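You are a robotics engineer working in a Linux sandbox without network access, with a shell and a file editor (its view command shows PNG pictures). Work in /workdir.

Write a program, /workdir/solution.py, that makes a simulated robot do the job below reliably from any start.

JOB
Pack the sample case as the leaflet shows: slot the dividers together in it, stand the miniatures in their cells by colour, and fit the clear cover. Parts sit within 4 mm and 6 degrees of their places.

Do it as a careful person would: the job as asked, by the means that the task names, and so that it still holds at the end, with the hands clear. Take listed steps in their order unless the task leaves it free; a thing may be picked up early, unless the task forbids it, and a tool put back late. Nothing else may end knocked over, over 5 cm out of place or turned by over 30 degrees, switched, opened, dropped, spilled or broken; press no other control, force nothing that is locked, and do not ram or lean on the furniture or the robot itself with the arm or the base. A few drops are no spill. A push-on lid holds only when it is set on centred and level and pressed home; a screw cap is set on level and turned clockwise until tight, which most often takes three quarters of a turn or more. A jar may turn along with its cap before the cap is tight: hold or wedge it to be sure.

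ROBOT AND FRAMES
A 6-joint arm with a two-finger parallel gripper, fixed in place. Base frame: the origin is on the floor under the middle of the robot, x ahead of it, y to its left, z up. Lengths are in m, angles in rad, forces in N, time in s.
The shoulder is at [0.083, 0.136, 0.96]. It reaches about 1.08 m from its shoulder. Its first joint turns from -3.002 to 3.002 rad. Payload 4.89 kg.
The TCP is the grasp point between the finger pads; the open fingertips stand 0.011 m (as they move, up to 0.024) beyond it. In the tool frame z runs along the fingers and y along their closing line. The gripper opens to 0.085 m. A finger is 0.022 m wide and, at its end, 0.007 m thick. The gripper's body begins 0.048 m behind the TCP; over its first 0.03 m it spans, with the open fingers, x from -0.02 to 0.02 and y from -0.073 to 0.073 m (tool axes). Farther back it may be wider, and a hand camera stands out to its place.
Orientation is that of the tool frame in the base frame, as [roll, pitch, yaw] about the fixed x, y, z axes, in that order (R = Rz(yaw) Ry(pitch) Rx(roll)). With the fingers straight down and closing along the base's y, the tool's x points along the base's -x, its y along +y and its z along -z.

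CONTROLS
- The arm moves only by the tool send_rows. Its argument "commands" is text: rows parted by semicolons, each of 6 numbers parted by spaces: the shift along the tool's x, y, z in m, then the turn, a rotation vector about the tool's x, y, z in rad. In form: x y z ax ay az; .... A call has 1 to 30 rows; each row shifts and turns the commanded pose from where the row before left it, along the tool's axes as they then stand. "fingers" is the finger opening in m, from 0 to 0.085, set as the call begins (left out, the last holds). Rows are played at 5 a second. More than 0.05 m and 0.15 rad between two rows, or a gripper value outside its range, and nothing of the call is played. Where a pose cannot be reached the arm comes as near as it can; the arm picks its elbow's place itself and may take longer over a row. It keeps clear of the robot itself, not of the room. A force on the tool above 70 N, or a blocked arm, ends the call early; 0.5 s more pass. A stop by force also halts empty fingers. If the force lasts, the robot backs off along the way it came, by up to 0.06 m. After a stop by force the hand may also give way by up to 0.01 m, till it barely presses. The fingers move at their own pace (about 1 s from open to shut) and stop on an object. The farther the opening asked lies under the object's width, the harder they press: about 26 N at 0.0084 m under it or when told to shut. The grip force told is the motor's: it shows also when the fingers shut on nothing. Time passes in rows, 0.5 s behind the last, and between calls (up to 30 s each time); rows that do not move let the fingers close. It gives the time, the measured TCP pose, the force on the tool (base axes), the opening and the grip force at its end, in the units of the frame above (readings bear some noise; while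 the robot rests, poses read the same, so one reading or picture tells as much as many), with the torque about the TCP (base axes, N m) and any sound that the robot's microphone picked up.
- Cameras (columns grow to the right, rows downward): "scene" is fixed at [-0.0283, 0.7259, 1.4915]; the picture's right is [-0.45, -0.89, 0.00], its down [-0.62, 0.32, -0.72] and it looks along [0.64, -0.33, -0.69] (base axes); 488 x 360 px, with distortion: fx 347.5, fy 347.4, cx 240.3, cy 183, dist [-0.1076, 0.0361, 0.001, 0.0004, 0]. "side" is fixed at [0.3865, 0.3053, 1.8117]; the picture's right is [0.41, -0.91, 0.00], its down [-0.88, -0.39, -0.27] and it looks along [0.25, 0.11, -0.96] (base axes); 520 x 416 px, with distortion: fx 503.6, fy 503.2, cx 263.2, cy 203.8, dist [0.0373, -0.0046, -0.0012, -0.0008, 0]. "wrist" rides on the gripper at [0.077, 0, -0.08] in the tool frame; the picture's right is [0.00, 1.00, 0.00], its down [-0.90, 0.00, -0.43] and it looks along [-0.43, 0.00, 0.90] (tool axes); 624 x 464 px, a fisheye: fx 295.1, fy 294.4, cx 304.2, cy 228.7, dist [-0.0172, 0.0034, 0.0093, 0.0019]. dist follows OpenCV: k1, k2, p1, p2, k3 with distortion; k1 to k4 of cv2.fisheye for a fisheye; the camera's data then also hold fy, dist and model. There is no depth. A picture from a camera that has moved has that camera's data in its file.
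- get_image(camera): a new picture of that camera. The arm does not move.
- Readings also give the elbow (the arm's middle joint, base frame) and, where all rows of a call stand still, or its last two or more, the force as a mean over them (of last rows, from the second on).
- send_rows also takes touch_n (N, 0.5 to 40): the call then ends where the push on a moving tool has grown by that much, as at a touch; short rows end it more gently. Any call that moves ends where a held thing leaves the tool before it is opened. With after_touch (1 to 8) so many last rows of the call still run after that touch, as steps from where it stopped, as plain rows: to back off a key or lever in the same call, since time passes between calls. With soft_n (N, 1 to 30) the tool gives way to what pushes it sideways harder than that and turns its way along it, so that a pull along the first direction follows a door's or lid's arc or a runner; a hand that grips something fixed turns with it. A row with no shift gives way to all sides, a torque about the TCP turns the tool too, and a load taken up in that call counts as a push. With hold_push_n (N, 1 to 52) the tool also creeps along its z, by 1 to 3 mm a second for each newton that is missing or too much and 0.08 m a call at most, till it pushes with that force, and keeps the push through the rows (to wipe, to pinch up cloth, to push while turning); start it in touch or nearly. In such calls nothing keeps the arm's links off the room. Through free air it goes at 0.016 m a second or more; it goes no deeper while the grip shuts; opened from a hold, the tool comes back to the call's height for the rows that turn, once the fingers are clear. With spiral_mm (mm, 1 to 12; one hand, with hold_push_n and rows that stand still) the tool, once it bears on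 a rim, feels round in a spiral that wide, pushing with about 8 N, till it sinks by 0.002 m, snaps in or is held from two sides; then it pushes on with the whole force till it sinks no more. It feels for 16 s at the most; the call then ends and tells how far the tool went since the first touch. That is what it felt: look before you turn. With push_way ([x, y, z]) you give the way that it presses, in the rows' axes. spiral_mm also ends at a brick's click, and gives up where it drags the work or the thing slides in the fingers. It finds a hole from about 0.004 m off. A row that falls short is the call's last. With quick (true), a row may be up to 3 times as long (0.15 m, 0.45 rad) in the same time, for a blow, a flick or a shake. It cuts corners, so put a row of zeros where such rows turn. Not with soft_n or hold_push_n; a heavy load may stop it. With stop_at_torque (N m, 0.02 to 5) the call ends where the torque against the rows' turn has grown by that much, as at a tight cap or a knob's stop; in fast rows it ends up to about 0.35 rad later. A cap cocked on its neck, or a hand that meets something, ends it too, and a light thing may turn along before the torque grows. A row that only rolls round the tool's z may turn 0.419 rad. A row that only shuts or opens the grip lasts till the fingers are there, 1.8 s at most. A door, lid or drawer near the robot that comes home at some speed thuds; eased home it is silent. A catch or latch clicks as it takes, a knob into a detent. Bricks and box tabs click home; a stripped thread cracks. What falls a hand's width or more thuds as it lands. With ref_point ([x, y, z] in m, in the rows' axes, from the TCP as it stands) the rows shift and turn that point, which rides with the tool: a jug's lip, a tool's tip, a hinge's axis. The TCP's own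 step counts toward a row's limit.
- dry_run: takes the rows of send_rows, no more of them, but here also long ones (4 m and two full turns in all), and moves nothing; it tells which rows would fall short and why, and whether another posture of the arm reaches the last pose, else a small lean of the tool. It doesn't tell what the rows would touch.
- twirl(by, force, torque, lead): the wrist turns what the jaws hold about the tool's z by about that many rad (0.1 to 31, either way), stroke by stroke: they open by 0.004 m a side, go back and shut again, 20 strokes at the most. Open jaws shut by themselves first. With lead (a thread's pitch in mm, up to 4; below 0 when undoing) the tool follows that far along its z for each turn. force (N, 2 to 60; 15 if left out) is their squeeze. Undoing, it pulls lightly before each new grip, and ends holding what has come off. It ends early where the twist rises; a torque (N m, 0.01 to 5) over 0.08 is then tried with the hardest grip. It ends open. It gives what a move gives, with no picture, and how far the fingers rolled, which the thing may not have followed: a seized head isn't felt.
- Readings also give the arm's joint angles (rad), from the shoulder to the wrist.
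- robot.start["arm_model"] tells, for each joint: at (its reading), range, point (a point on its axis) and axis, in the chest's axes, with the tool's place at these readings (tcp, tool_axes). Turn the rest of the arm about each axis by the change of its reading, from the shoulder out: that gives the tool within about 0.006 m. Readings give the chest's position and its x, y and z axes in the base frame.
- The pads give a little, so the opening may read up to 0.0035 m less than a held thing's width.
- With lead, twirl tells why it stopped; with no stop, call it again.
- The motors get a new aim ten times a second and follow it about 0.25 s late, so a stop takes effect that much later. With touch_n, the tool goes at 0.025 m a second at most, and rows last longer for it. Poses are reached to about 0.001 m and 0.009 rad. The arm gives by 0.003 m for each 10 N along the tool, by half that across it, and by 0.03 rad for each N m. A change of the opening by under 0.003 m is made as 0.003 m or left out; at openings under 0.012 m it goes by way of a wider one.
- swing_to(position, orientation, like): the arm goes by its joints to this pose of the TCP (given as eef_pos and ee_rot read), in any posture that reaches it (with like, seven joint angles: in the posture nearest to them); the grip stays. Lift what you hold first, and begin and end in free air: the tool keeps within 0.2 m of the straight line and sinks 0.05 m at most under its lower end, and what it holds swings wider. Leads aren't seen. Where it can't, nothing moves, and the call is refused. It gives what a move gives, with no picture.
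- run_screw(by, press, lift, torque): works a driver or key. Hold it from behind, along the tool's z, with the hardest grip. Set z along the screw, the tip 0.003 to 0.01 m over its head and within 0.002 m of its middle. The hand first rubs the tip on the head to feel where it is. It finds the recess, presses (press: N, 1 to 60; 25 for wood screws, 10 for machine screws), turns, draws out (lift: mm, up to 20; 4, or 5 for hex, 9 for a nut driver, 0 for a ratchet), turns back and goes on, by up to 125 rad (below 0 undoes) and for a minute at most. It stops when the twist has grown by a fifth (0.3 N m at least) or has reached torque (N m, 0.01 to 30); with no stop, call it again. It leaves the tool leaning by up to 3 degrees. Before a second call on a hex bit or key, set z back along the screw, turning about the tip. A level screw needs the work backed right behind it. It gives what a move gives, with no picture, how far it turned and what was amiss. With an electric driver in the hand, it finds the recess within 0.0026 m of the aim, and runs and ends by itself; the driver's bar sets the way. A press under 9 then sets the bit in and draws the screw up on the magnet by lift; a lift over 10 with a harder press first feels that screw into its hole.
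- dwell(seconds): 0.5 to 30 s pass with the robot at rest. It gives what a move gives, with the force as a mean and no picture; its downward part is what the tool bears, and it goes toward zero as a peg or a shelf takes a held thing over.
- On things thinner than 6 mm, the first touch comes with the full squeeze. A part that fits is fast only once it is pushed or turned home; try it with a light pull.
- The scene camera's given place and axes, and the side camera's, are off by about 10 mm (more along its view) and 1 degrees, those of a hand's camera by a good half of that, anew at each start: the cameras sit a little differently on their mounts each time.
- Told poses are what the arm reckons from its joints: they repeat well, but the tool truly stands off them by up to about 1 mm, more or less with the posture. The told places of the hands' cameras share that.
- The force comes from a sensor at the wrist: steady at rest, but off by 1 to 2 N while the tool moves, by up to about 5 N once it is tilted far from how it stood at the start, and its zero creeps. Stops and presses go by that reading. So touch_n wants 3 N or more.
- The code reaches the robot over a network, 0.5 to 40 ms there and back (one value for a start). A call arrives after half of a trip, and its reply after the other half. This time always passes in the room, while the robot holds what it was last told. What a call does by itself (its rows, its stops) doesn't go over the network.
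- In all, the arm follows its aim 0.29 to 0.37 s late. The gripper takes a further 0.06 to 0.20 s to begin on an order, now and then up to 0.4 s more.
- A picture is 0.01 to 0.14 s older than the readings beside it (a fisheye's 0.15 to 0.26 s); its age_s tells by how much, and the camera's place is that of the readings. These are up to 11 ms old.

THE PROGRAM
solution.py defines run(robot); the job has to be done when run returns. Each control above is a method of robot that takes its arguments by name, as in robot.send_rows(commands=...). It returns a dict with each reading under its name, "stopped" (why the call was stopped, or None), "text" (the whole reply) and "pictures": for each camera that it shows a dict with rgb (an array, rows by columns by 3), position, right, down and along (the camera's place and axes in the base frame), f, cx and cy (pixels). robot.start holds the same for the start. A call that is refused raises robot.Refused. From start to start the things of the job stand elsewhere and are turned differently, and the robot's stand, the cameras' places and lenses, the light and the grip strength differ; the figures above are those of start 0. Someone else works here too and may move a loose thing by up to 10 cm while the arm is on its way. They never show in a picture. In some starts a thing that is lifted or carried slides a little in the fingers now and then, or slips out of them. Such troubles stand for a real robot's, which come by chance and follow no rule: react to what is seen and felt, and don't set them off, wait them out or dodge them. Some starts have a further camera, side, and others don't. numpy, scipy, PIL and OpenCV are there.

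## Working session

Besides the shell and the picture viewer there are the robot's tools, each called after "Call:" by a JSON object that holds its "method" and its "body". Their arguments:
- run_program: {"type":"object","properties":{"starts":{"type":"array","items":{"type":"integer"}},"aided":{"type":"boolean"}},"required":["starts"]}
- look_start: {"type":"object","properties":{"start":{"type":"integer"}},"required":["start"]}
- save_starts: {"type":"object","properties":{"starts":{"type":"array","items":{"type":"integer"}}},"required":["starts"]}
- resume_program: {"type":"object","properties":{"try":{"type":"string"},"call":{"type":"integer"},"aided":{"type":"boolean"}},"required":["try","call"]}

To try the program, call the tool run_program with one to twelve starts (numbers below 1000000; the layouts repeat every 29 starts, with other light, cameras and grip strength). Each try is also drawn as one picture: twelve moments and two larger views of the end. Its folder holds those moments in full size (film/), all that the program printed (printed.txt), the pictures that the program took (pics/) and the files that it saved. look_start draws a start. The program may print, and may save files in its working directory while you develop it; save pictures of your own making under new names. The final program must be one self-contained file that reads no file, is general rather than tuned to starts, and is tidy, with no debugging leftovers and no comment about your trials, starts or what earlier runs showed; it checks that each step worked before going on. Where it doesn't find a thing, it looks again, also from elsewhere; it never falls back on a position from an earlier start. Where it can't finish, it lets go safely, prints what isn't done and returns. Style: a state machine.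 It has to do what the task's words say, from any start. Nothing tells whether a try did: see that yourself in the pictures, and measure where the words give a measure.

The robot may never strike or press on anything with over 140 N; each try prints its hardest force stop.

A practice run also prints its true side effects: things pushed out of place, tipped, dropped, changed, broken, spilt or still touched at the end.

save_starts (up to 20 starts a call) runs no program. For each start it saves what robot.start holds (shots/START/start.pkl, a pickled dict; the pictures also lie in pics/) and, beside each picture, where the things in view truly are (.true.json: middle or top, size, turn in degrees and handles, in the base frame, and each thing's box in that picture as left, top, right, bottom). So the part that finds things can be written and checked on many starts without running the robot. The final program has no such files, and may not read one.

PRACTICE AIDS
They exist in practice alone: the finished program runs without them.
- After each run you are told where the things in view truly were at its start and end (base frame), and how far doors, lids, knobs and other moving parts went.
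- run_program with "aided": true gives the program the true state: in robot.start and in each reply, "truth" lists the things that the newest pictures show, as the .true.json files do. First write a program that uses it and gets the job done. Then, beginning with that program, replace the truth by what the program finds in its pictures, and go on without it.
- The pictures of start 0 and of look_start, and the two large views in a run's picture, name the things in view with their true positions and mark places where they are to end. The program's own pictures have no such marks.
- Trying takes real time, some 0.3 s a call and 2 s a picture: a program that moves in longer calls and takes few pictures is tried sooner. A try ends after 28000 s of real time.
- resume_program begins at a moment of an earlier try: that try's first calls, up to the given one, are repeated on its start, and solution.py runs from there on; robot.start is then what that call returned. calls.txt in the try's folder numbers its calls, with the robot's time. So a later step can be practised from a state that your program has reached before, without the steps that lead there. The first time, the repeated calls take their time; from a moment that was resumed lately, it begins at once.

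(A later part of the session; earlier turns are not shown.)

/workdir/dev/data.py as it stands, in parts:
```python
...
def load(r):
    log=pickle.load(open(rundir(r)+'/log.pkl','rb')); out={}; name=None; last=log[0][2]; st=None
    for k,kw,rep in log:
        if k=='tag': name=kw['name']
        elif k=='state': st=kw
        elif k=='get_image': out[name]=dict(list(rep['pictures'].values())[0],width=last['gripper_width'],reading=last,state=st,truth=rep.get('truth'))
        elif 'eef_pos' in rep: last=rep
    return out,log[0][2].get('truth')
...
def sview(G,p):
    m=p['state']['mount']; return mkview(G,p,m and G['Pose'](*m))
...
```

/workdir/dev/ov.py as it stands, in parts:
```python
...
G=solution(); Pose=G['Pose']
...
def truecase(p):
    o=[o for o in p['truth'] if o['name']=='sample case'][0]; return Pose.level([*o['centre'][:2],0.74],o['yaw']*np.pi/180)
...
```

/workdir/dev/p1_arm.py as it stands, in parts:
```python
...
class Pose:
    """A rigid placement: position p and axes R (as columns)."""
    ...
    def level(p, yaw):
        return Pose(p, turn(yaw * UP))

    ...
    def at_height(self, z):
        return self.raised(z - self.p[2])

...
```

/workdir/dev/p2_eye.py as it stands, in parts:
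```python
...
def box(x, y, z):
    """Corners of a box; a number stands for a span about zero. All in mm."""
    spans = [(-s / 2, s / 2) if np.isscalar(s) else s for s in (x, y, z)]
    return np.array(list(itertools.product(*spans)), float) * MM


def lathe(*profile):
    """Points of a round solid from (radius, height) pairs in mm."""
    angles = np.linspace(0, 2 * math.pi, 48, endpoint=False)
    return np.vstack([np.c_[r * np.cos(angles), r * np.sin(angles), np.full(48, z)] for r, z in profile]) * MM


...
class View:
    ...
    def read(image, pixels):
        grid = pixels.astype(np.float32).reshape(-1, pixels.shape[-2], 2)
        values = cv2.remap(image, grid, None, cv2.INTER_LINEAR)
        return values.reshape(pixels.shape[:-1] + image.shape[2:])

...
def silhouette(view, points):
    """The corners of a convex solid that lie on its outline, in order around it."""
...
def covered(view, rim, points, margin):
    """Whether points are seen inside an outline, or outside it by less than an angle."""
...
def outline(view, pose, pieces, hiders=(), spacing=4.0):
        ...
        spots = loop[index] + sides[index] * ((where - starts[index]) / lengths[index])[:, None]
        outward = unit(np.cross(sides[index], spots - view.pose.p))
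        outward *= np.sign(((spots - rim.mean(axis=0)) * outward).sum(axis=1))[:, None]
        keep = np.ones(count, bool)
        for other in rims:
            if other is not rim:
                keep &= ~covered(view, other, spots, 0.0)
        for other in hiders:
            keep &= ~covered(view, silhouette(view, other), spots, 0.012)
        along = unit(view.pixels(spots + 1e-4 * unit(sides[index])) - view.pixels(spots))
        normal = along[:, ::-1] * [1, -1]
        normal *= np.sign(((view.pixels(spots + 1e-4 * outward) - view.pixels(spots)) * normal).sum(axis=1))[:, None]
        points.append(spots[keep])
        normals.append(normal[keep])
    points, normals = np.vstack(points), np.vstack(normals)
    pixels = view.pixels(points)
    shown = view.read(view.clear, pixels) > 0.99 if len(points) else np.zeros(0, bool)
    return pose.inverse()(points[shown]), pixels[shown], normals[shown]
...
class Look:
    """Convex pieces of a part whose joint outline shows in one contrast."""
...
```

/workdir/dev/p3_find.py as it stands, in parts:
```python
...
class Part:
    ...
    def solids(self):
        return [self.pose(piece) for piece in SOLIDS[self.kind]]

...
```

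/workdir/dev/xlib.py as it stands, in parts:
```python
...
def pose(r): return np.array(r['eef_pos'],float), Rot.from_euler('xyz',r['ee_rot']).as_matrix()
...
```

```bash
cd /workdir/dev && cat p5_job.py
```

```text
# ---------------------------------------------------------------- the job

# The leaflet's steps in their order: what goes in, and where in the case.
STEPS = ([("long", Pose([0, row * CELL, FLOOR])) for row in (-0.5, 0.5)]
         + [("short", Pose.level([column * CELL, 0, FLOOR], math.pi / 2)) for column in (0, -1, 1)]
         + [(colour, Pose([(column - 1.5) * CELL, row * CELL, FLOOR]))
            for column, colour in enumerate(COLOURS) for row in (-1, 0, 1)]
         + [("cover", Pose([0, 0, LEDGE]))])
NAMES = {"long": "long divider", "short": "short divider", "cover": "cover",
         **{colour: colour + " miniature" for colour in COLOURS}}

CASE_INSIDE = np.array([173, 128.5]) * MM
TABLE_HEIGHT = 0.74
WORK_RADIUS = 0.6
CARRY_HEIGHT = 0.12


class GiveUp(Exception):
    pass


class Packer:
    """The state machine: each state is a method that returns the next state."""

    def __init__(self, robot):
        self.robot, self.arm = robot, Arm(robot)
        scene = robot.start["pictures"]["scene"]
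        eye, along = np.array(scene["position"]), np.array(scene["along"])
        self.middle = eye + along * (TABLE_HEIGHT - eye[2]) / along[2]
        self.mount = self.case = self.slots = None
        self.overview, self.loose, self.done = [], [], set()
        self.step = self.part = self.grasp = self.hold = self.seat = None
        self.tries = collections.Counter()

    def work(self):
        state = self.survey
        try:
            while state:
                state = state()
        except (GiveUp, self.robot.Refused) as trouble:
            print("Cannot finish:", trouble)
        self.withdraw()
        missing = [NAMES[kind] for step, (kind, _) in enumerate(STEPS) if step not in self.done]
        print("Not in place: " + ", ".join(missing) if missing else "The case is packed and covered.")

    # ------------------------------------------------------------ helpers

    @property
    def table(self):
        return self.middle[2]

    @property
    def place(self):
        return self.case.pose @ STEPS[self.step][1]

    def packed(self):
        return [Part(STEPS[step][0], self.case.pose @ STEPS[step][1]) for step in self.done]

    def others(self):
        return [part for part in [self.case] + self.packed() + self.loose if part is not self.part]

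    def attempt(self, what, most):
        """Counts the goes at something within the present step; returns how many came before."""
        self.tries[self.step, what] += 1
        if self.tries[self.step, what] > most:
            raise GiveUp("too many tries to " + what)
        return self.tries[self.step, what] - 1

    def holding(self):
        return -3.5 * MM < self.arm.width - THICKNESS[self.part.kind] < 3 * MM and self.arm.width > 1.5 * MM

    def hanging(self, hand):
        """How far the lowest point of the hand, or of what it holds, lies under the TCP."""
        solids = Part(self.part.kind, hand @ self.hold).solids() if self.hold else []
        return max([0.03] + [hand.p[2] - solid[:, 2].min() for solid in solids])

    def travel(self, goal, **options):
        """Up, across and down, well above the things and keeping to the near side of the table."""
        ends = [pose.at_height(max(pose.p[2], self.table + CARRY_HEIGHT + self.hanging(pose)))
                for pose in (self.arm.aim, goal)]
        outward = [(pose.p - SHOULDER) * [1, 1, 0] for pose in ends]
        radii = [np.linalg.norm(way) for way in outward]
        far = int(radii[1] > radii[0])
        corner = ends[far].shifted(-unit(outward[far]) * max(0.0, abs(radii[1] - radii[0]) - 0.1))
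        return self.arm.move(ends[0], corner, ends[1], goal, rest=2, **options)

    def look(self):
        picture = self.robot.get_image(camera="wrist")["pictures"]["wrist"]
        return View(picture, self.arm.pose, self.arm.width, self.mount)

    def look_from(self, eye, facing, lean):
        axes = hand_axes(facing, lean)
        self.travel(Pose(eye - axes @ CAMERA_ON_HAND, axes), fingers=0.085)
        return self.look()

    def look_down_on(self, point, facing, height=0.25):
        return self.look_from(point * [1, 1, 0] - 0.03 * heading(facing) + (self.table + height) * UP, facing, -8 * DEG)

    def renew(self, kinds, parts):
        self.loose = [part for part in self.loose if part.kind not in kinds] + [part for part in parts if part]

    def in_case(self, point, margin=0.0):
        return bool((np.abs(self.case.pose.inverse()(point)[:2]) < CASE_INSIDE / 2 + margin).all())

    def notice_miniatures(self, views, centre, radius):
        """Brings the list of loose miniatures up to date for what the views show around a place."""
        def loose(part):
            return (all(part.apart(other.pose.p) > 0.02 for other in self.packed() if other.kind in COLOURS)
                    and all(part.apart(other.pose.p) > 0.07 for other in self.loose if other.kind == "cover"))

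        def unseen(part):
            return (all(part.apart(other.pose.p) > 0.03 for other in seen)
                    and (part.apart(centre) > radius - 0.01 or shown(views, part.pose(CAP)).min() < 1))

        seen = []
        for inside in (False, True):
            level = Pose(centre).at_height(self.table + inside * FLOOR).p
            seen += [part for part in find_miniatures(views, level, radius)
                     if self.in_case(part.pose.p, 0.01) == inside and loose(part)]
        self.renew(COLOURS, seen + [part for part in self.loose if part.kind in COLOURS and unseen(part)])

    def notice_case(self, views, carried=()):
        """Brings the case's pose up to date; False if the views don't show it."""
        hiders = [part.solids()[0] for part in self.packed() + self.loose if part.kind in COLOURS] + list(carried)
        looks = LOOKS["case"]
        caps = [STEPS[step][1](CAP_FACE) for step in self.done if STEPS[step][0] in COLOURS]
        if len(caps) == 12:
            looks, hiders = [Look(caps, "yellow", 0.03)], carried

        def fitted(pose):
            found = fit(views, pose, looks, (0.01, 0.01, 0, 0, 0, 0.05), (8, 4, 2, 2), hiders)
            return found if found.support > (0.7 if len(caps) < 12 else 0.4) and found.spread[:2].max() < MM else None

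        found = fitted(self.case.pose) or find_case(views, self.case.pose.p, 0.15, carried)
        if found:
            self.case = Part("case", min(turned_alike("case", found.pose),
                                         key=lambda pose: abs(wrap(pose.yaw - self.case.pose.yaw))))
        return bool(found)

    def ease_down(self, hand, newtons=5.0):
        """Lowers the hand until it bears on something; returns how far above the given pose that is."""
        if not self.arm.feel(hand.raised(3 * MM), newtons):
            self.arm.feel(hand.raised(-4 * MM), newtons, step=1.5 * MM)
        return self.arm.pose.p[2] - hand.p[2]

    def settle(self, seat, shifts):
        """Lets the held part down at each of some shifts (mm) from a seat; returns the pose in which it went down."""
        for along, aside in shifts:
            pose = seat @ Pose([along * MM, aside * MM, 0])
            hand = pose @ self.hold.inverse()
            self.arm.move(hand.at_height(self.arm.aim.p[2]))
            if self.holding() and self.ease_down(hand, 6.0) < 0.012 and self.holding():
                return pose
        return None

    def let_go(self):
        self.arm.fingers(OPENING[self.part.kind])
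        self.hold = None
        self.arm.move(self.arm.aim.raised(0.05), step=0.025, rest=2)

    def withdraw(self):
        if self.hold and self.holding():
            self.put_back()
        outward = bearing(self.middle - SHOULDER)
        self.travel(Pose(SHOULDER + 0.45 * heading(outward) + 0.12 * UP, hand_axes(outward)))

    # ------------------------------------------------------------ finding the things

    def survey(self):
        """Sweeps the camera across the table, each time along another arc."""
        turn_number = self.attempt("find everything", 3)
        outward, radius = bearing(self.middle - SHOULDER), math.hypot(*(self.middle - SHOULDER)[:2])
        radius += (-0.06, 0.02, -0.14)[turn_number % 3]
        swings = (-0.4, 0.0, 0.4) if turn_number == 0 else (-0.55, -0.18, 0.18, 0.5)
        self.overview = [self.look_from(SHOULDER * [1, 1, 0] + radius * heading(outward + swing)
                                        + (self.table + 0.43) * UP, outward + swing, -6 * DEG) for swing in swings]
        return self.take_stock if self.mount else self.calibrate

    def calibrate(self):
        """Looks at the case from five sides, which tells both its pose and the camera's seat on the hand."""
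        for guess in guess_cases(self.overview, self.middle, WORK_RADIUS)[:2]:
            outward = bearing(guess.p - SHOULDER)
            ahead = outward + wrap(guess.yaw - outward, math.pi / 2)
            views = [self.look_from(guess.p - back * heading(ahead + swing * DEG) + height * UP,
                                    ahead + swing * DEG, lean * DEG)
                     for swing, lean, back, height in ((90, 0, 0.04, 0.235), (0, 0, 0.04, 0.235), (0, 30, 0.16, 0.2),
                                                       (0, -20, -0.04, 0.255), (-90, 0, 0.04, 0.235))]
            found = fit(views, guess, LOOKS["case"], (1, 1, 0.002, 0, 0, 1), (24, 14, 8, 4, 2, 2),
                        mount=camera_on_hand())
            if found.support > 0.7:
                self.mount, self.middle[2] = found.mount, found.pose.p[2]
                self.case = Part("case", min(turned_alike("case", found.pose),
                                             key=lambda pose: pose.R[:, 0] @ heading(outward + math.pi / 2)))
                for view in self.overview:
                    view.pose = view.hand @ self.mount
                return self.take_stock
        return self.survey

    def take_stock(self):
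        """Finds the case and all the parts that are still to go in."""
        if not self.notice_case(self.overview):
            return self.survey
        self.renew(["cover"], [find_cover(self.overview, self.middle, WORK_RADIUS)])
        self.renew(COLOURS, [])
        self.notice_miniatures(self.overview, self.middle, WORK_RADIUS)
        if any(kind in DIVIDERS for step, (kind, _) in enumerate(STEPS) if step not in self.done):
            return self.read_rack if self.slots else self.find_rack
        return self.inspect

    def find_rack(self):
        """Finds the rack's slots."""
        for rack in guess_racks(self.overview, self.middle, WORK_RADIUS, self.case.pose):
            self.slots = find_slots([self.look_down_on(rack.p, bearing(rack.p - SHOULDER))], rack)
            if self.slots:
                return self.read_rack
        return self.survey

    def read_rack(self):
        """Looks along the rack's slots for the dividers that stand in them."""
        slot = self.slots[(2, 1, 3, 0, 4)[self.attempt("read the rack", 5)]]
        grasp, _ = best_grasp(Part("short", slot), self.case.pose.raised(FLOOR), Roofs([], self.table))
        self.travel(grasp.hand.raised(0.09), fingers=0.085)
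        views = [self.look()]
        self.renew(DIVIDERS, [find_divider(views, slot) for slot in self.slots])
        return self.choose

    # ------------------------------------------------------------ fetching a part

    def choose(self):
        """Takes up the leaflet's next step, with the nearest part that suits it."""
        self.step = min(set(range(len(STEPS))) - self.done, default=None)
        if self.step is None:
            return None
        suitable = [part for part in self.loose if part.kind == STEPS[self.step][0]]
        if not suitable:
            return self.survey
        self.part = min(suitable, key=lambda part: part.apart(self.place.p))
        return self.approach

    def approach(self):
        """Hovers over the part and looks whether it and its neighbours are still where they were seen."""
        self.attempt("reach the " + NAMES[self.part.kind], 10)
        kind, expected = self.part.kind, self.part.pose
        grasp, _ = best_grasp(self.part, self.place, Roofs(self.others(), self.table))
        self.travel(grasp.hand.raised(0.05), fingers=OPENING[kind])
        views = [self.look()]
        if kind not in COLOURS:
            self.loose.remove(self.part)
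            self.renew([], [find_cover(views, expected.p, 0.12) if kind == "cover" else find_divider(views, expected)])
        self.notice_miniatures(views, expected.p, 0.14)
        there = [part for part in self.loose if part.kind == kind and part.apart(expected.p) < 0.01]
        if not there:
            return self.choose
        self.part = there[0]
        self.grasp, _ = best_grasp(self.part, self.place, Roofs(self.others(), self.table))
        return self.take

    def take(self):
        """Comes down around the part, shuts the fingers and lifts it clear."""
        hand = self.grasp.hand
        self.arm.move(hand.raised(0.05), hand.raised(0.035))
        if self.arm.feel(hand):
            self.arm.move(hand.raised(0.05))
            return self.approach
        self.arm.fingers(0.0)
        if not self.holding():
            self.let_go()
            return self.approach
        self.loose.remove(self.part)
        slip = (self.arm.pose.inverse() @ hand @ self.grasp.hold).p - self.grasp.hold.p
        self.hold = self.grasp.hold.shifted(slip * [1, 0, 1])
        self.arm.move(self.arm.aim.raised(0.02), step=0.01)
        return self.carry

    def carry(self):
        """Brings the part over its place and looks at the case and at how the part sits in the fingers."""
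        self.attempt("bring the " + NAMES[self.part.kind] + " to the case", 24)
        kind, expected = self.part.kind, self.place
        self.seat, _ = best_seat(kind, expected, self.hold, Roofs(self.others(), self.table))
        over = self.seat.at_height(self.table + (LIP + 0.018 if kind in DIVIDERS else CARRY_HEIGHT)) @ self.hold.inverse()
        if kind in DIVIDERS:
            over = over.shifted(6 * MM * heading(bearing(-over.R[:, 0])))
        arrived = self.holding() and self.travel(over)
        if not self.holding():
            return self.recover
        if not arrived:
            return self.carry
        view = self.look()
        carried = Part(kind, self.arm.pose @ self.hold)
        if not self.notice_case([view], [carried.pose(piece) for piece in LOOKS[kind][0].pieces]
                                if kind == "cover" else carried.solids()):
            return self.put_back
        if kind in DIVIDERS:
            self.hold = self.arm.pose.inverse() @ find_held_divider(view, carried)
        if kind == "cover":
            found = fit([view], carried.pose, LOOKS[kind], (0.005, 0.002, 0.005, 0.02, 0.05, 0.02), (12, 8, 4, 2, 2))
            self.hold = self.arm.pose.inverse() @ found.pose
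        if self.case.apart(self.case.pose.p + self.place.p - expected.p) > 0.01 or carried.apart(
                self.arm.pose(self.hold.p)) > 4 * MM:
            return self.carry
        self.seat = self.place @ expected.inverse() @ self.seat
        if self.attempt("put the " + NAMES[kind] + " in", 12) % 3 == 2:
            return self.put_back
        return self.slot_in if kind in DIVIDERS else self.fit_cover if kind == "cover" else self.stand_in

    def put_back(self):
        """Sets the part down where it was taken from, to be gripped afresh."""
        self.travel(self.part.pose.raised(0.03) @ self.hold.inverse())
        self.settle(self.part.pose, [(0, aside) for aside in (0, 1, -1, 2, -2)])
        self.let_go()
        return self.survey

    def recover(self):
        """After the part has left the fingers, everything is looked for anew."""
        self.hold = None
        return self.survey

    # ------------------------------------------------------------ putting it in

    def slot_in(self):
        """Dips one end of the divider into the case, nudges it against the wall, levels it and lets it down."""
        half, inverse = DIVIDERS[self.part.kind] / 2, self.hold.inverse()
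        end = 1 if (self.attempt("slot the divider in", 12) + self.step) % 2 else -1

        def tipped(out, lead, trail):
            corner = Pose([end * (half + out * MM), 0, LIP - FLOOR + lead * MM],
                          turn([0, end * (trail - lead) * MM / (2 * half), 0]))
            return self.seat @ corner @ Pose([-end * half, 0, 0]) @ inverse

        self.arm.move(tipped(-4, 10, 24))
        blocked = self.arm.feel(tipped(-4, -4, 10), step=3 * MM)
        if not blocked:
            self.arm.move(tipped(1, -4, 10), step=1.3 * MM)
            blocked = self.arm.feel(tipped(2, -4, -4), step=1.5 * MM)
        seat = not blocked and self.settle(self.seat, [(end * along, aside) for along, aside in (
            (1.5, 0), (0.5, 0), (2.5, 0), (1.5, 1), (1.5, -1))])
        if not seat:
            self.arm.move(self.arm.aim.raised(0.012), step=0.006)
            return self.carry
        self.case.pose = self.case.pose.shifted(seat.p - self.seat.p)
        self.let_go()
        return self.press_divider

    def press_divider(self):
        """Presses across the divider's top edge with shut fingers, which also tells whether it is right down."""
        top = self.place([CELL / 2 if self.part.kind == "long" else 0, 0, DIVIDER_HEIGHT])
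        hand = min((pinch(top, self.place.yaw + side * math.pi / 2, 0.0, 0.0) for side in (-1, 1)),
                   key=lambda pose: abs(posture(pose)[2]))
        self.arm.move(hand.raised(0.06), hand.raised(0.035), fingers=0.0)
        high = self.ease_down(hand, 8.0)
        self.arm.move(hand.raised(0.05))
        if abs(high) < 2.5 * MM:
            self.done.add(self.step)
            return self.choose
        if high < 0:
            return self.survey
        self.part = Part(self.part.kind, self.place.raised(high))
        self.loose.append(self.part)
        return self.approach

    def stand_in(self):
        """Lets the miniature down into its cell."""
        if not self.settle(self.seat, [(0, 0)]):
            return self.carry
        self.let_go()
        return self.check_miniature

    def check_miniature(self):
        views = [self.look()]
        self.notice_case(views, Part(self.part.kind, self.place).solids()[:1])
        there = find_miniatures(views, self.place.p, 0.025)
        if there and there[0].kind == self.part.kind and there[0].apart(self.place.p) < 2.5 * MM:
            self.done.add(self.step)
            return self.choose
        return self.inspect

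    def inspect(self):
        """Looks into the case from straight above and notes which cells are rightly filled."""
        self.attempt("inspect the case", 8)
        views = [self.look_down_on(self.case.pose.p, bearing(self.case.pose.p - SHOULDER), 0.28)]
        if not self.notice_case(views):
            return self.survey
        there = find_miniatures(views, self.case.pose.raised(FLOOR).p, 0.1)
        for step, (kind, spot) in enumerate(STEPS):
            if kind in COLOURS:
                self.done.discard(step)
                if any(part.kind == kind and part.apart(self.case.pose(spot.p)) < 2.8 * MM for part in there):
                    self.done.add(step)
        self.notice_miniatures(views, self.case.pose.p, 0.12)
        return self.choose

    def fit_cover(self):
        """Lets the cover down over the case's lip and presses it home."""
        hand = self.seat @ self.hold.inverse()
        self.arm.move(hand.at_height(self.arm.aim.p[2]))
        high = self.ease_down(hand)
        self.arm.play([self.arm.aim] * 8, hold_push_n=20.0)
        self.arm.move(hand.raised(0.001), step=0.003)
        self.let_go()
        return self.check_cover

    def check_cover(self):
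        views = [self.look()]
        found = fit(views, self.place, LOOKS["cover"], (0.005, 0.005, 0.005, 0.03, 0.03, 0.03), (8, 4, 2, 2))
        self.done.add(self.step)
        return self.choose


def run(robot):
    Packer(robot).work()
```

```bash
cd /workdir/dev && cat devtail.py data.py ov.py n.sh slides.py t12.py t9.py; ls /workdir /workdir/runs 2>/dev/null | head -50
```

```text
# ======== development only
import pickle, time, traceback
np.set_printoptions(suppress=True,linewidth=200,precision=2)
_notes=open('notes.txt','a')
def note(*a): print(*a,file=_notes,flush=True)
class Recorder:
    def __init__(s, robot):
        s._r = robot; s.start = robot.start; s.Refused = robot.Refused; s.log = [('start', {}, robot.start)]; s.n = 0; s.state=''; s.pics=0
    def __getattr__(s, name):
        f = getattr(s._r, name)
        def call(**kw):
            if name=='get_image': s.pics+=1; s.tag('%d'%s.pics); note('  PIC',s.pics)
            r = f(**kw); s.n += 1; s.log.append((name, kw, r))
            if 'eef_pos' in r:
                snd=[l for l in r['text'].split('\n') if any(w in l.lower() for w in ('sound','heard','click','thud'))]
                note('  #%d'%s.n,'t%.0f'%r['clock'],kw.get('commands','').count(';')+1,{k:v for k,v in kw.items() if k!='commands'} or '',np.round(np.array(r['eef_pos'])*1e3,1),'F',np.array(r.get('mean force',r['ft_force'])),'w%.1f'%(r['gripper_width']*1e3),(r['stopped'] or '')[:70],*snd)
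            return r
        return call
    def tag(s, name, **kw): s.log.append(('tag', dict(kw, name=name), None))
    def dump(s): pickle.dump(s.log, open('log.pkl', 'wb'))
_fit=fit
def fit(views,pose,looks,*a,**k):
    r=_fit(views,pose,looks,*a,**k); name=[n for n,l in LOOKS.items() if l is looks]; d=pose.to(r.pose)*1e3
    if name!=['red']: note('    fit',name and name[0],'%.2f'%r.support,r.spots,np.round(d,1),'sp',np.round(r.spread[:2]*1e3,2))
    return r
def _wrap(name):
    f=getattr(Packer,name)
    def g(s,*a,**k):
        r=f(s,*a,**k); note('    %s ->'%name,'%.1f mm'%(r*1e3) if isinstance(r,float) else r); return r
    setattr(Packer,name,g)
for _n in ('ease_down',): _wrap(_n)
_fm=find_miniatures
def find_miniatures(views,centre,radius):
    r=_fm(views,centre,radius); note('    minis',[(p.kind[0],tuple(np.round((p.pose.p-centre)[:2]*1e3,1).tolist())) for p in sorted(r,key=lambda p:p.apart(centre))[:3]],len(r)); return r
_seq=[]
def _state(name):
    f=getattr(Packer,name)
    def g(s):
        note('STATE',name,s.step,s.part and s.part.kind); _seq.append((name,s.step))
        P=lambda p:p and (p.p,p.R)
        s.robot.log.append(('state',dict(name=name,step=s.step,hold=P(s.hold),mount=P(s.mount),case=s.case and P(s.case.pose),seat=P(s.seat),table=s.table,kind=s.part and s.part.kind,done=set(s.done),loose=[(p.kind,P(p.pose)) for p in s.loose]),None))
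        return f(s)
    setattr(Packer,name,g)
_src=[n for n,f in vars(Packer).items() if callable(f) and f.__code__.co_argcount==1 and n not in ('work','packed','others','holding','look','let_go','withdraw') and f.__name__!='g']
for _n in _src: _state(_n)
def run(robot):
    robot=Recorder(robot); t=time.time()
    try: Packer(robot).work()
    except Exception: note(traceback.format_exc()); print(traceback.format_exc()[-600:])
    finally: robot.dump()
    c=collections.Counter(_seq); print('calls',robot.n,'pics',robot.pics,'real %.0f'%(time.time()-t),'repeats',{'%s%s'%k:v for k,v in c.items() if v>1})
import pickle,glob,numpy as np,cv2
from mont import mont
def rundir(r): return r if '/' in r else sorted(glob.glob('/workdir/runs/'+r))[-1]
def load(r):
    log=pickle.load(open(rundir(r)+'/log.pkl','rb')); out={}; name=None; last=log[0][2]; st=None
    for k,kw,rep in log:
        if k=='tag': name=kw['name']
        elif k=='state': st=kw
        elif k=='get_image': out[name]=dict(list(rep['pictures'].values())[0],width=last['gripper_width'],reading=last,state=st,truth=rep.get('truth'))
        elif 'eef_pos' in rep: last=rep
    return out,log[0][2].get('truth')
SET=[2,6,10,15,18,19,24,7]
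def bgr(p): return np.ascontiguousarray(p['rgb'][...,::-1])
def mkview(G,p,mount=None):
    r=p['reading']; return G['View'](p,G['Pose'](r['eef_pos'],G['Rotation'].from_euler('xyz',r['ee_rot']).as_matrix()),p['width'],mount)
np.set_printoptions(suppress=True,linewidth=200,precision=2)
def mount_of(G,s):
    m=pickle.load(open('/workdir/dev/mounts.pkl','rb'))[s]; return G['Pose'](m[0],m[1]),m[2]
def ortho(v,o,a,b,w,h,res,name=None,gain=150,grid=0.01):
    W,H=int(w/res),int(h/res); x,y=np.meshgrid((np.arange(W)-W/2+.5)*res,(np.arange(H)-H/2+.5)*res)
    px=v.pixels(np.array(o)+x[...,None]*a+y[...,None]*b)
    im=v.read(v.rgb,px) if name is None else np.dstack([v.read(v.map(name),px)]*3)
    im=np.clip(im*gain,0,255).astype(np.uint8)[...,::-1].copy()
    for k in range(-30,31):
        u=int(round(W/2+k*grid/res-.5)); t=int(round(H/2+k*grid/res-.5))
        for yy in (0,H//2,H-8): cv2.line(im,(u,yy),(u,yy+(6 if k else 14)),(0,255,255),1)
        for xx in (0,W//2,W-8): cv2.line(im,(xx,t),(xx+(6 if k else 14),t),(0,255,255),1)
    return im

def solution():
    G={}; exec(''.join(open('/workdir/dev/'+f).read() for f in ('p1_arm.py','p2_eye.py','p3_find.py','p4_plan.py','p5_job.py')),G); return G
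def sview(G,p):
    m=p['state']['mount']; return mkview(G,p,m and G['Pose'](*m))
def show(run,keys,cols=2,scale=1.0,crop=None):
    P,_=load(run); ims=[bgr(P[str(k)]) for k in keys]
    if crop: ims=[np.ascontiguousarray(i[crop[1]:crop[3],crop[0]:crop[2]]) for i in ims]
    cv2.imwrite('/workdir/tmp/a.png',mont(ims,cols,scale,list(keys)))
from data import *
G=solution(); Pose=G['Pose']
def overlay(p,parts,scale=1.5,crop=None,v=None):
    v=v or sview(G,p); im=cv2.resize(bgr(p),None,fx=scale,fy=scale,interpolation=cv2.INTER_CUBIC)
    for pose,pieces in parts:
        _,px,n=G['outline'](v,pose,pieces,spacing=5)
        for q in px: cv2.circle(im,(int((q[0]+.5)*scale),int((q[1]+.5)*scale)),1,(0,255,0),-1)
    if crop: im=np.ascontiguousarray(im[int(crop[1]*scale):int(crop[3]*scale),int(crop[0]*scale):int(crop[2]*scale)])
    return im
def pics(run,state,step=None):
    P,_=load(run); return [dict(p,k=k) for k,p in P.items() if p['state']['name']==state and (step is None or p['state']['step']==step)]
def truecase(p):
    o=[o for o in p['truth'] if o['name']=='sample case'][0]; return Pose.level([*o['centre'][:2],0.74],o['yaw']*np.pi/180)
def save(ims,cols,scale=1): cv2.imwrite('/workdir/tmp/a.png',mont(ims,cols,scale))
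def edges(p,v,pose,look,scale=2,reach=4,crop=None,gain=1.6):
    im=cv2.resize(np.clip((bgr(p)/255.)**0.7*255*1.0,0,255).astype(np.uint8),None,fx=scale,fy=scale,interpolation=cv2.INTER_CUBIC)
    _,px,n=G['outline'](v,pose,look.pieces,spacing=4)
    off,found=G['find_edges'](v,look.contrast,px,n,reach,look.least)
    for q,m,o,f in zip(px,n,off,found):
        c=(0,0,255) if not f else (0,255,0) if abs(o)<1 else (0,255,255); a=q+(o*m if f else 0)
        cv2.circle(im,(int((a[0]+.5)*scale),int((a[1]+.5)*scale)),1,c,-1)
    if crop is None:
        lo=np.maximum(px.min(0)-15,0).astype(int); hi=(px.max(0)+15).astype(int); crop=(*lo,*hi)
    return np.ascontiguousarray(im[int(crop[1]*scale):int(crop[3]*scale),int(crop[0]*scale):int(crop[2]*scale)])
#!/bin/sh
# usage: n.sh run 'start pattern' count [occurrence]
awk -v p="$2" -v n="$3" -v o="${4:-1}" '$0~p && !f {k++; if(k==o) f=1} f && c<n {print; c++}' /workdir/runs/$1/notes.txt | sed -e 's/stopped in row \([0-9]*\): the force on the tool changed.*/TOUCH r\1/' -e "s/{'touch_n': \([0-9.]*\)}/t\1/" -e 's/  */ /g' | cut -c1-150
import sys,glob
from data import *
G=solution(); Pose=G['Pose']
for run in sys.argv[1:]:
  for r in sorted(glob.glob('/workdir/runs/'+run)):
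    P,t=load(r); out=[]
    for k,p in P.items():
        st=p['state']
        if st['name']!='carry' or not p['truth']: continue
        v=sview(G,p); kind=st['kind']; exp=v.hand@Pose(*st['hold']); mid=exp([0,0,0.022 if kind in('long','short') else 0.049])
        o=min(p['truth'],key=lambda o:np.linalg.norm(np.array(o['centre'])-mid))
        d=(np.array(o['centre'])-mid)@v.hand.R*1e3
        if np.linalg.norm(d)<30: out.append('%s:%s%d(%.0f %.0f %.0f t%d)'%(k,kind[0],st['step'],*d,o['tilt']))
    print(r[-11:],' '.join(out))
from ov import *
ims=[]
for r in ('011_start3','011_start10','011_start9','011_start1'):
    P,t=load(r); out=[]; n=0
    for k,p in P.items():
        st=p['state']
        if st['name'] in('carry','check_miniature') and any(o['name']=='sample case' for o in p['truth']):
            v=sview(G,p); T=truecase(p)
            hid=(G['Part'](st['kind'],v.hand@Pose(*st['hold'])).solids() if st['hold'] else [])+[G['Part'](G['STEPS'][s][0],Pose(*st['case'])@G['STEPS'][s][1]).solids()[0] for s in st['done'] if s>4]
            g=G['fit']([v],Pose(*st['case']),G['LOOKS']['case'],(0.01,0.01,0,0,0,0.05),(8,4,2,2),hid)
            e=(g.pose.p-T.p)@g.pose.R*1e3
            if np.hypot(*e[:2])>2.2:
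                out.append('%s %s%d(%.1f %.1f s%.2f sp%.2f)'%(k,st['name'][:2],st['step'],*e[:2],g.support,g.spread[:2].max()*1e3)); n+=1
                if n==1: ims.append(edges(p,v,g.pose,G['LOOKS']['case'][0],1.5,crop=(60,0,560,350)))
    print(r,*out)
save(ims,2)
import sys,glob,time
from data import *
G=solution(); Pose=G['Pose']
for run in sys.argv[1:]:
  for r in sorted(glob.glob('/workdir/runs/'+run)):
    P,t=load(r); out=[]
    for k,p in P.items():
        st=p['state']
        if st['name']!='carry' or not p['truth'] or st['kind'] not in('long','short'): continue
        v=sview(G,p); kind=st['kind']; exp=v.hand@Pose(*st['hold'])
        f=G['find_held_divider'](v,G['Part'](kind,exp)); mid=f([0,0,0.022])
        o=min(p['truth'],key=lambda o:np.linalg.norm(np.array(o['centre'])-mid))
        d=(np.array(o['centre'])-mid)@v.hand.R*1e3
        out.append('%s%s(%.1f %.1f)'%(k,kind[0],*d[:2]))
    print(r[-11:],' '.join(out))
/workdir:
dev
pics
runs
shots
solution.py
start0
tmp

/workdir/runs:
002_start1
004_start0
005_start0
006_start10
006_start15
006_start18
006_start19
006_start2
006_start24
006_start6
006_start7
007_start12
007_start22
008_start15
008_start22
009_start15
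009_start2
009_start22
009_start6
010_start15
010_start2
010_start22
010_start6
011_start0
011_start1
011_start10
011_start11
011_start3
011_start4
011_start5
011_start7
011_start8
011_start9
```

View /workdir/start0/pics/000_scene.png

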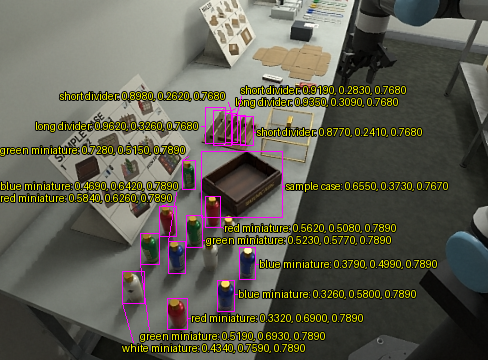

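```bash
cd /workdir/runs; ls 011_start1 011_start1/film | head -60; cat 011_start1/printed.txt; cd ../dev; ./n.sh 011_start1 'STATE choose' 75 1
```

```text
011_start1:
calls.txt
film
film.png
log.pkl
notes.txt
pics
printed.txt
solution.py

011_start1/film:
00_0s.png
01_27s.png
02_52s.png
03_87s.png
04_111s.png
05_149s.png
06_185s.png
07_232s.png
08_288s.png
09_380s.png
10_473s.png
11_573s.png
The case is packed and covered.
calls 324 pics 65 real 405 repeats {'carry2': 2, 'choose10': 2, 'approach13': 2, 'choose13': 2}
STATE choose None None
STATE approach 0 long
 #21 t42 7 {'fingers': 0.016} [869.9 375.1 840.1] F [ 0.73 0.2 -0.09] w16.5 
 PIC 11
 fit long 0.98 113 [-1.4 -0.5 0. 0. 0. -6.6] sp [0.3 0.09]
 minis [] 0
 minis [] 0
STATE take 0 long
 #23 t43 2 [870.3 374.7 824.8] F [0.6 0.4 0.8] w16.5 
 #24 t45 8 t5.0 [870.4 375. 789.4] F [0.7 0.1 0.6] w16.5 
 #25 t47 1 {'fingers': 0.0} [870.4 375. 789.5] F [0.86 0.02 0.51] w2.6 
 #26 t48 3 [870.5 375.2 809.5] F [ 0.2 0.2 -0.2] w2.6 
STATE carry 0 long
 #27 t52 18 [631.3 446.4 856. ] F [ 0.3 0.59 -0.29] w2.6 
 PIC 12
 fit case 0.88 178 [-0.2 1.2 0. 0. 0. -1. ] sp [0.07 0.09]
 fit [] 0.96 76 [ 0. -1. 0. -12.3 0. -6.1] sp [0. 0.14]
 fit [] 1.00 76 [ 0.4 -0. 0. 0. 0. 0. ] sp [0.17 0.13]
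STATE slot_in 0 long
 #29 t53 1 [625.4 444.2 855.4] F [ 0. -0.2 -0.5] w2.6 
 #30 t55 5 t5.0 [625.4 444.1 840.3] F [0. 0.3 0.8] w2.6 
 #31 t56 4 [630.1 446. 840.8] F [-0.5 0.8 -0.2] w2.6 
 #32 t58 5 t5.0 [627.1 445. 834. ] F [-2.2 -0.8 0.3] w2.6 
 #33 t59 1 [627.2 445.1 834. ] F [-2.5 -0.5 0.2] w2.6 
 #34 t61 8 t6.0 [627. 444.9 794.1] F [ 0.4 0.5 -0.7] w2.6 
 #35 t63 5 t6.0 [627.1 444.9 791.5] F [0.6 0.7 0.6] w2.6 TOUCH r5
 ease_down -> -0.0 mm
 #36 t64 1 {'fingers': 0.016} [627.1 444.9 791.5] F [0.54 0.32 0.24] w15.8 
 #37 t66 5 [626.9 444.7 841.7] F [ 0.23 0.21 -0.36] w15.8 
STATE press_divider 0 long
 #38 t69 13 {'fingers': 0.0} [646.6 455.3 849.8] F [ 0.1 0. -0.7] w0.0 
 #39 t71 7 t8.0 [646.4 455. 818.5] F [ 0.2 0.3 -0.2] w0.0 
 #40 t73 5 t8.0 [646.3 455.3 815.8] F [0.1 0.6 1.7] w0.0 TOUCH r5
 ease_down -> 0.4 mm
 #41 t74 2 [645.9 455.1 864.9] F [ 0.7 0.1 -0.9] w0.0 
STATE choose 0 long
STATE approach 1 long
 #42 t81 29 {'fingers': 0.016} [889.6 397.9 838.5] F [ 0.99 0.43 -0.2 ] w15.8 
 PIC 13
 fit long 0.98 121 [-0. -0.4 0. 0. 0. -8.7] sp [0.32 0.07]
 minis [] 0
 minis [] 0
STATE take 1 long
 #44 t82 2 [889.5 398. 824.4] F [0.5 0.7 0.4] w15.8 
 #45 t84 8 t5.0 [890.1 397.6 788.9] F [ 0.9 -0.2 0.8] w15.8 
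 #46 t86 1 {'fingers': 0.0} [890.1 397.6 788.9] F [ 0.75 -0.36 0.84] w2.6 
 #47 t87 3 [889.9 397.7 809.3] F [0.9 0.6 0.3] w2.6 
STATE carry 1 long
 #48 t91 18 [611. 486.9 855.1] F [1.08 0.8 0.34] w2.6 
 PIC 14
 fit case 0.88 209 [-1.2 -0.2 0. 0. 0. 1.6] sp [0.06 0.08]
 fit [] 0.96 68 [ 0. -1.2 0. -15.4 0. -5.6] sp [0. 0.14]
 fit [] 1.00 70 [ 0.3 -0. 0. -0. -0. 0.1] sp [0.13 0.13]
STATE slot_in 1 long
 #50 t92 1 [604.9 482.6 853.6] F [ 1.2 -0.4 -0.3] w2.6 
 #51 t94 5 t5.0 [605.4 482.9 838.8] F [1.1 0.7 0.6] w2.6 
 #52 t96 4 [601.3 480.8 840. ] F [ 2.9 0.7 -0.1] w2.6 
 #53 t97 5 t5.0 [603.5 481.9 833.5] F [3.8 1.6 1.9] w2.6 
 #54 t98 1 [603.5 482.3 833.3] F [0.9 1.3 0.1] w2.6 
 #55 t100 8 t6.0 [603.3 481.9 794.3] F [1.1 0.4 0.5] w2.6 
 #56 t102 5 t6.0 [603.2 482. 791.3] F [1.2 0.5 1.3] w2.6 TOUCH r5
 ease_down -> 0.4 mm
 #57 t103 1 {'fingers': 0.016} [603. 481. 791.2] F [1.44 0.68 0.44] w15.8 
 #58 t105 5 [602.8 481.2 841. ] F [ 0.92 0.1 -0.58] w15.8 
STATE press_divider 1 long
 #59 t109 14 {'fingers': 0.0} [624.2 493. 850.3] F [ 0.5 0.7 -0.1] w0.0 
 #60 t111 7 t8.0 [624.1 492.9 817.7] F [0.3 0.6 0.4] w0.0 
 #61 t113 5 t8.0 [624.2 493.3 815.8] F [0.1 1.1 1.3] w0.0 TOUCH r5
 ease_down -> 0.4 mm
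 #62 t114 2 [623.5 493.2 864.8] F [0.3 0.5 0.4] w0.0 
STATE choose 1 long
STATE approach 2 short
 #63 t120 27 {'fingers': 0.016} [802. 316.2 839.5] F [0.51 0.61 0.26] w15.8 
 PIC 15
 fit short 0.99 87 [-1.4 -0.2 0. 0. 0. 0.3] sp [0.45 0.1 ]
```

```bash
cd /workdir/dev && python3 t12.py
```

```text
011_start3 26 ca6(6.0 -0.3 s0.94 sp0.21) 27 ch6(7.6 0.2 s0.85 sp0.17)
011_start10 27 ca5(3.4 0.5 s0.82 sp0.22) 28 ch5(4.5 0.3 s0.86 sp0.17) 30 ca6(2.9 0.6 s0.75 sp0.21) 31 ch6(4.4 0.2 s0.82 sp0.15) 33 ca7(3.3 0.5 s0.71 sp0.19) 34 ch7(4.6 0.7 s0.71 sp0.14) 55 ca5(3.4 -0.0 s0.76 sp0.22) 56 ch5(4.2 0.4 s0.82 sp0.17) 58 ca6(3.4 0.4 s0.71 sp0.20) 59 ch6(4.8 0.2 s0.79 sp0.15) 61 ca7(3.4 0.6 s0.71 sp0.19) 62 ch7(4.7 0.7 s0.68 sp0.15)
011_start9 23 ca5(2.8 -1.5 s0.84 sp0.24) 24 ch5(2.3 -0.7 s0.95 sp0.17) 27 ch6(2.2 -0.3 s0.91 sp0.15)
011_start1
```

View /workdir/tmp/a.png

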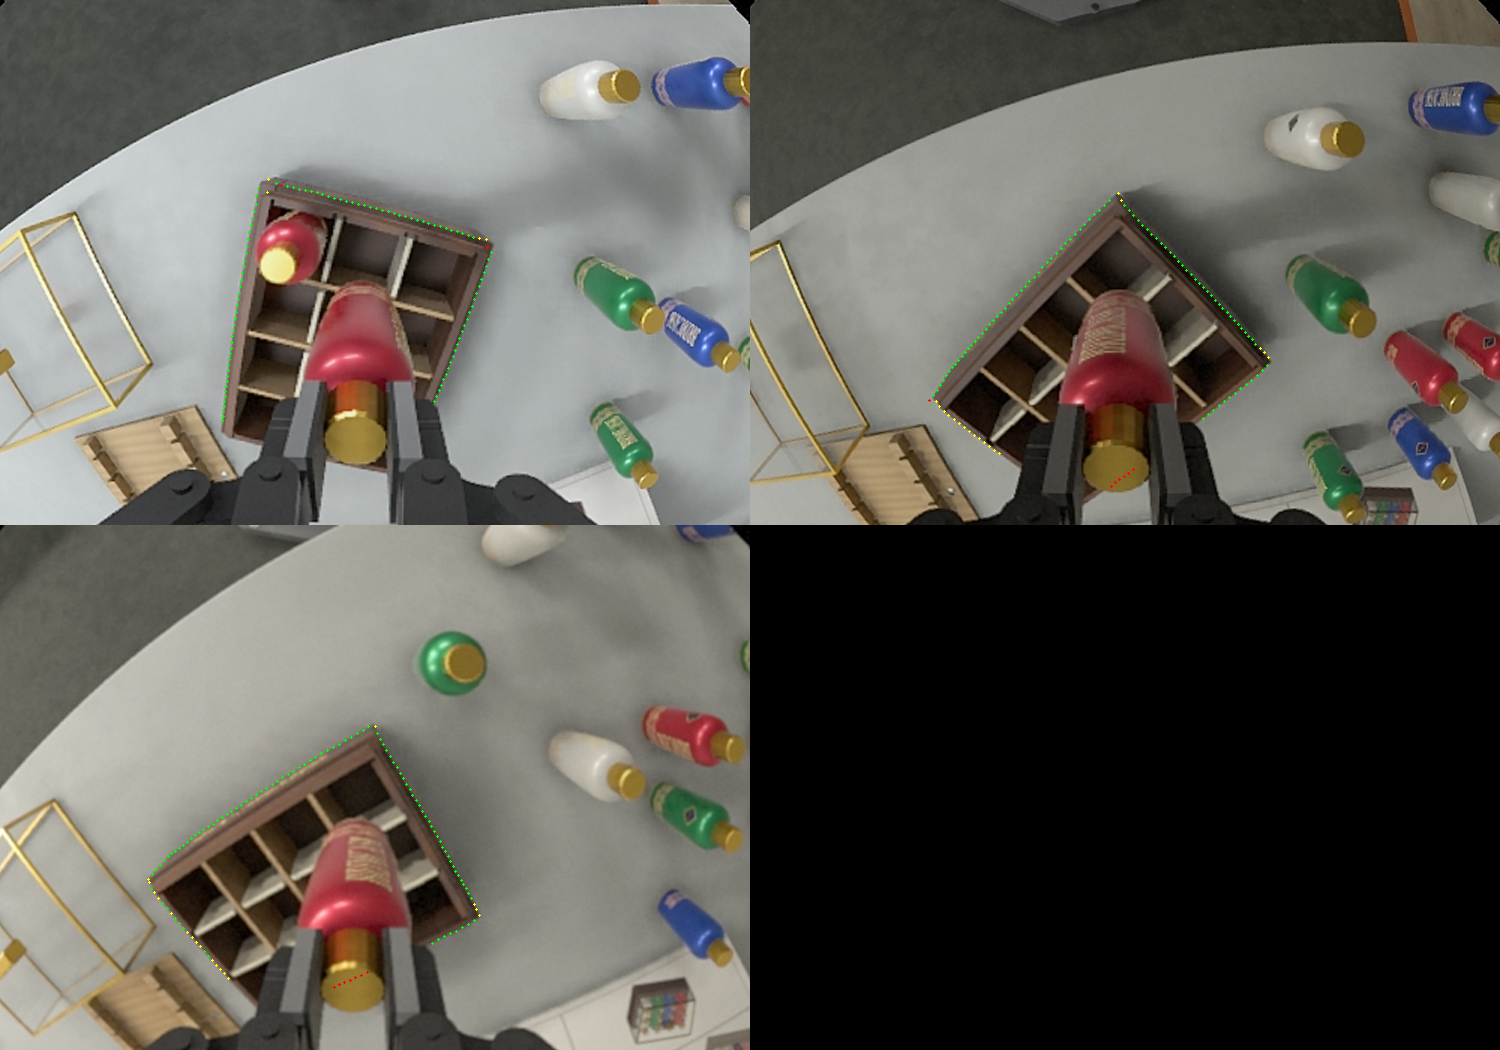

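```bash
cd /workdir/dev && python3 - <<'E'
import re
s=open('p2_eye.py').read()
s=s.replace("""            keep &= ~covered(view, silhouette(view, other), spots, 0.012)
""","""            keep &= ~covered(view, silhouette(view, other), spots, 0.012) | (spots[:, 2] > other[:, 2].max())
""")
open('p2_eye.py','w').write(s)
E
cat > t13.py <<'E'
from ov import *
import sys
STEPS=G['STEPS']; Look=G['Look']; box=G['box']; lathe=G['lathe']; Part=G['Part']
UPPER=lathe((17,44),(18,66),(17.6,72),(14.5,77),(9,80))
def looks_for(done,contrast,least):
    strips=[STEPS[s][1](box(G['DIVIDERS'][STEPS[s][0]]*1e3-8,3,(43.99,44))) for s in done if s<5]
    return G['LOOKS']['case']+([Look(strips,contrast,least)] if strips else [])
ims=[]
rng=np.random.default_rng(0)
res={}
for r in sorted(glob.glob('/workdir/runs/011_*'))+sorted(glob.glob('/workdir/runs/010_*')):
    P,t=load(r)
    for k,p in P.items():
        st=p['state']
        if st['name'] in('carry','check_miniature') and any(o['name']=='sample case' for o in p['truth']) and st['step']<17:
            v=sview(G,p); T=truecase(p); C=Pose(*st['case'])
            T=min(G['turned_alike']('case',T),key=lambda q:abs(G['wrap'](q.yaw-C.yaw))).at_height(C.p[2])
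            done=set(st['done'])|({st['step']} if st['name']!='carry' else set())
            hid=(Part(st['kind'],v.hand@Pose(*st['hold'])).solids() if st['hold'] else [])+[(T@STEPS[s][1])(q) for s in done if s>4 for q in (UPPER,G['CAP'])]
            start=T@Pose.level([*rng.uniform(-1.5e-3,1.5e-3,2),0],rng.uniform(-.01,.01))
            for name,looks,reach in (('old',G['LOOKS']['case'],(8,4,2,2)),('stay',G['LOOKS']['case'],(4,2,2)),('pale',looks_for(done,'pale',0.04),(8,4,2,2)),('palestay',looks_for(done,'pale',0.04),(4,3,2)),('woodstay',looks_for(done,'wood',0.04),(4,3,2))):
                g=G['fit']([v],start,looks,(0.01,0.01,0,0,0,0.05),reach,hid)
                e=(g.pose.p-T.p)@g.pose.R*1e3
                res.setdefault(name,[]).append((e[0],e[1],g.support,st['step'],r[-7:],k))
for n,a in res.items():
    e=np.array([x[:4] for x in a]); d=np.hypot(e[:,0],e[:,1])
    print(n,len(d),'rms',np.sqrt((d**2).mean()).round(2),'pct',np.percentile(d,[50,90,99,100]),'support',np.percentile(e[:,2],[0,2,10,50]), [(x[4],x[5],x[3],round(x[0],1),round(x[1],1)) for x,dd in zip(a,d) if dd>2.5][:8])
E
python3 t13.py
```

```text
old 322 rms 1.19 pct [0.66 1.64 4.49 6.45] support [0.11 0.74 0.9  1.  ] [('start10', '27', 5, np.float64(3.4), np.float64(0.5)), ('start10', '28', 5, np.float64(4.5), np.float64(0.3)), ('start10', '30', 6, np.float64(2.9), np.float64(0.6)), ('start10', '31', 6, np.float64(4.4), np.float64(0.2)), ('start10', '33', 7, np.float64(3.3), np.float64(0.5)), ('start10', '34', 7, np.float64(4.5), np.float64(0.7)), ('start10', '55', 5, np.float64(3.4), np.float64(-0.0)), ('start10', '56', 5, np.float64(4.2), np.float64(0.4))]
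stay 322 rms 0.9 pct [0.63 1.37 2.51 3.19] support [0.   0.65 0.9  1.  ] [('start10', '30', 6, np.float64(2.9), np.float64(0.6)), ('start11', '34', 0, np.float64(-0.4), np.float64(-3.0)), ('_start9', '23', 5, np.float64(2.8), np.float64(-1.5)), ('_start6', '50', 14, np.float64(-2.2), np.float64(-1.1))]
pale 322 rms 0.93 pct [0.65 1.32 2.43 6.45] support [0.11 0.69 0.77 0.91] [('start10', '56', 5, np.float64(4.2), np.float64(0.4)), ('start11', '33', 0, np.float64(6.4), np.float64(0.9)), ('start11', '34', 0, np.float64(-0.4), np.float64(-3.0)), ('_start6', '50', 14, np.float64(-2.3), np.float64(-1.1))]
palestay 322 rms 0.84 pct [0.65 1.32 2.04 3.07] support [0.   0.66 0.77 0.91] [('start11', '34', 0, np.float64(-0.4), np.float64(-3.0)), ('_start6', '50', 14, np.float64(-2.3), np.float64(-1.1))]
woodstay 322 rms 0.85 pct [0.65 1.33 2.18 3.07] support [0.   0.61 0.74 0.88] [('start11', '34', 0, np.float64(-0.4), np.float64(-3.0)), ('_start6', '50', 14, np.float64(-2.2), np.float64(-1.1))]
```

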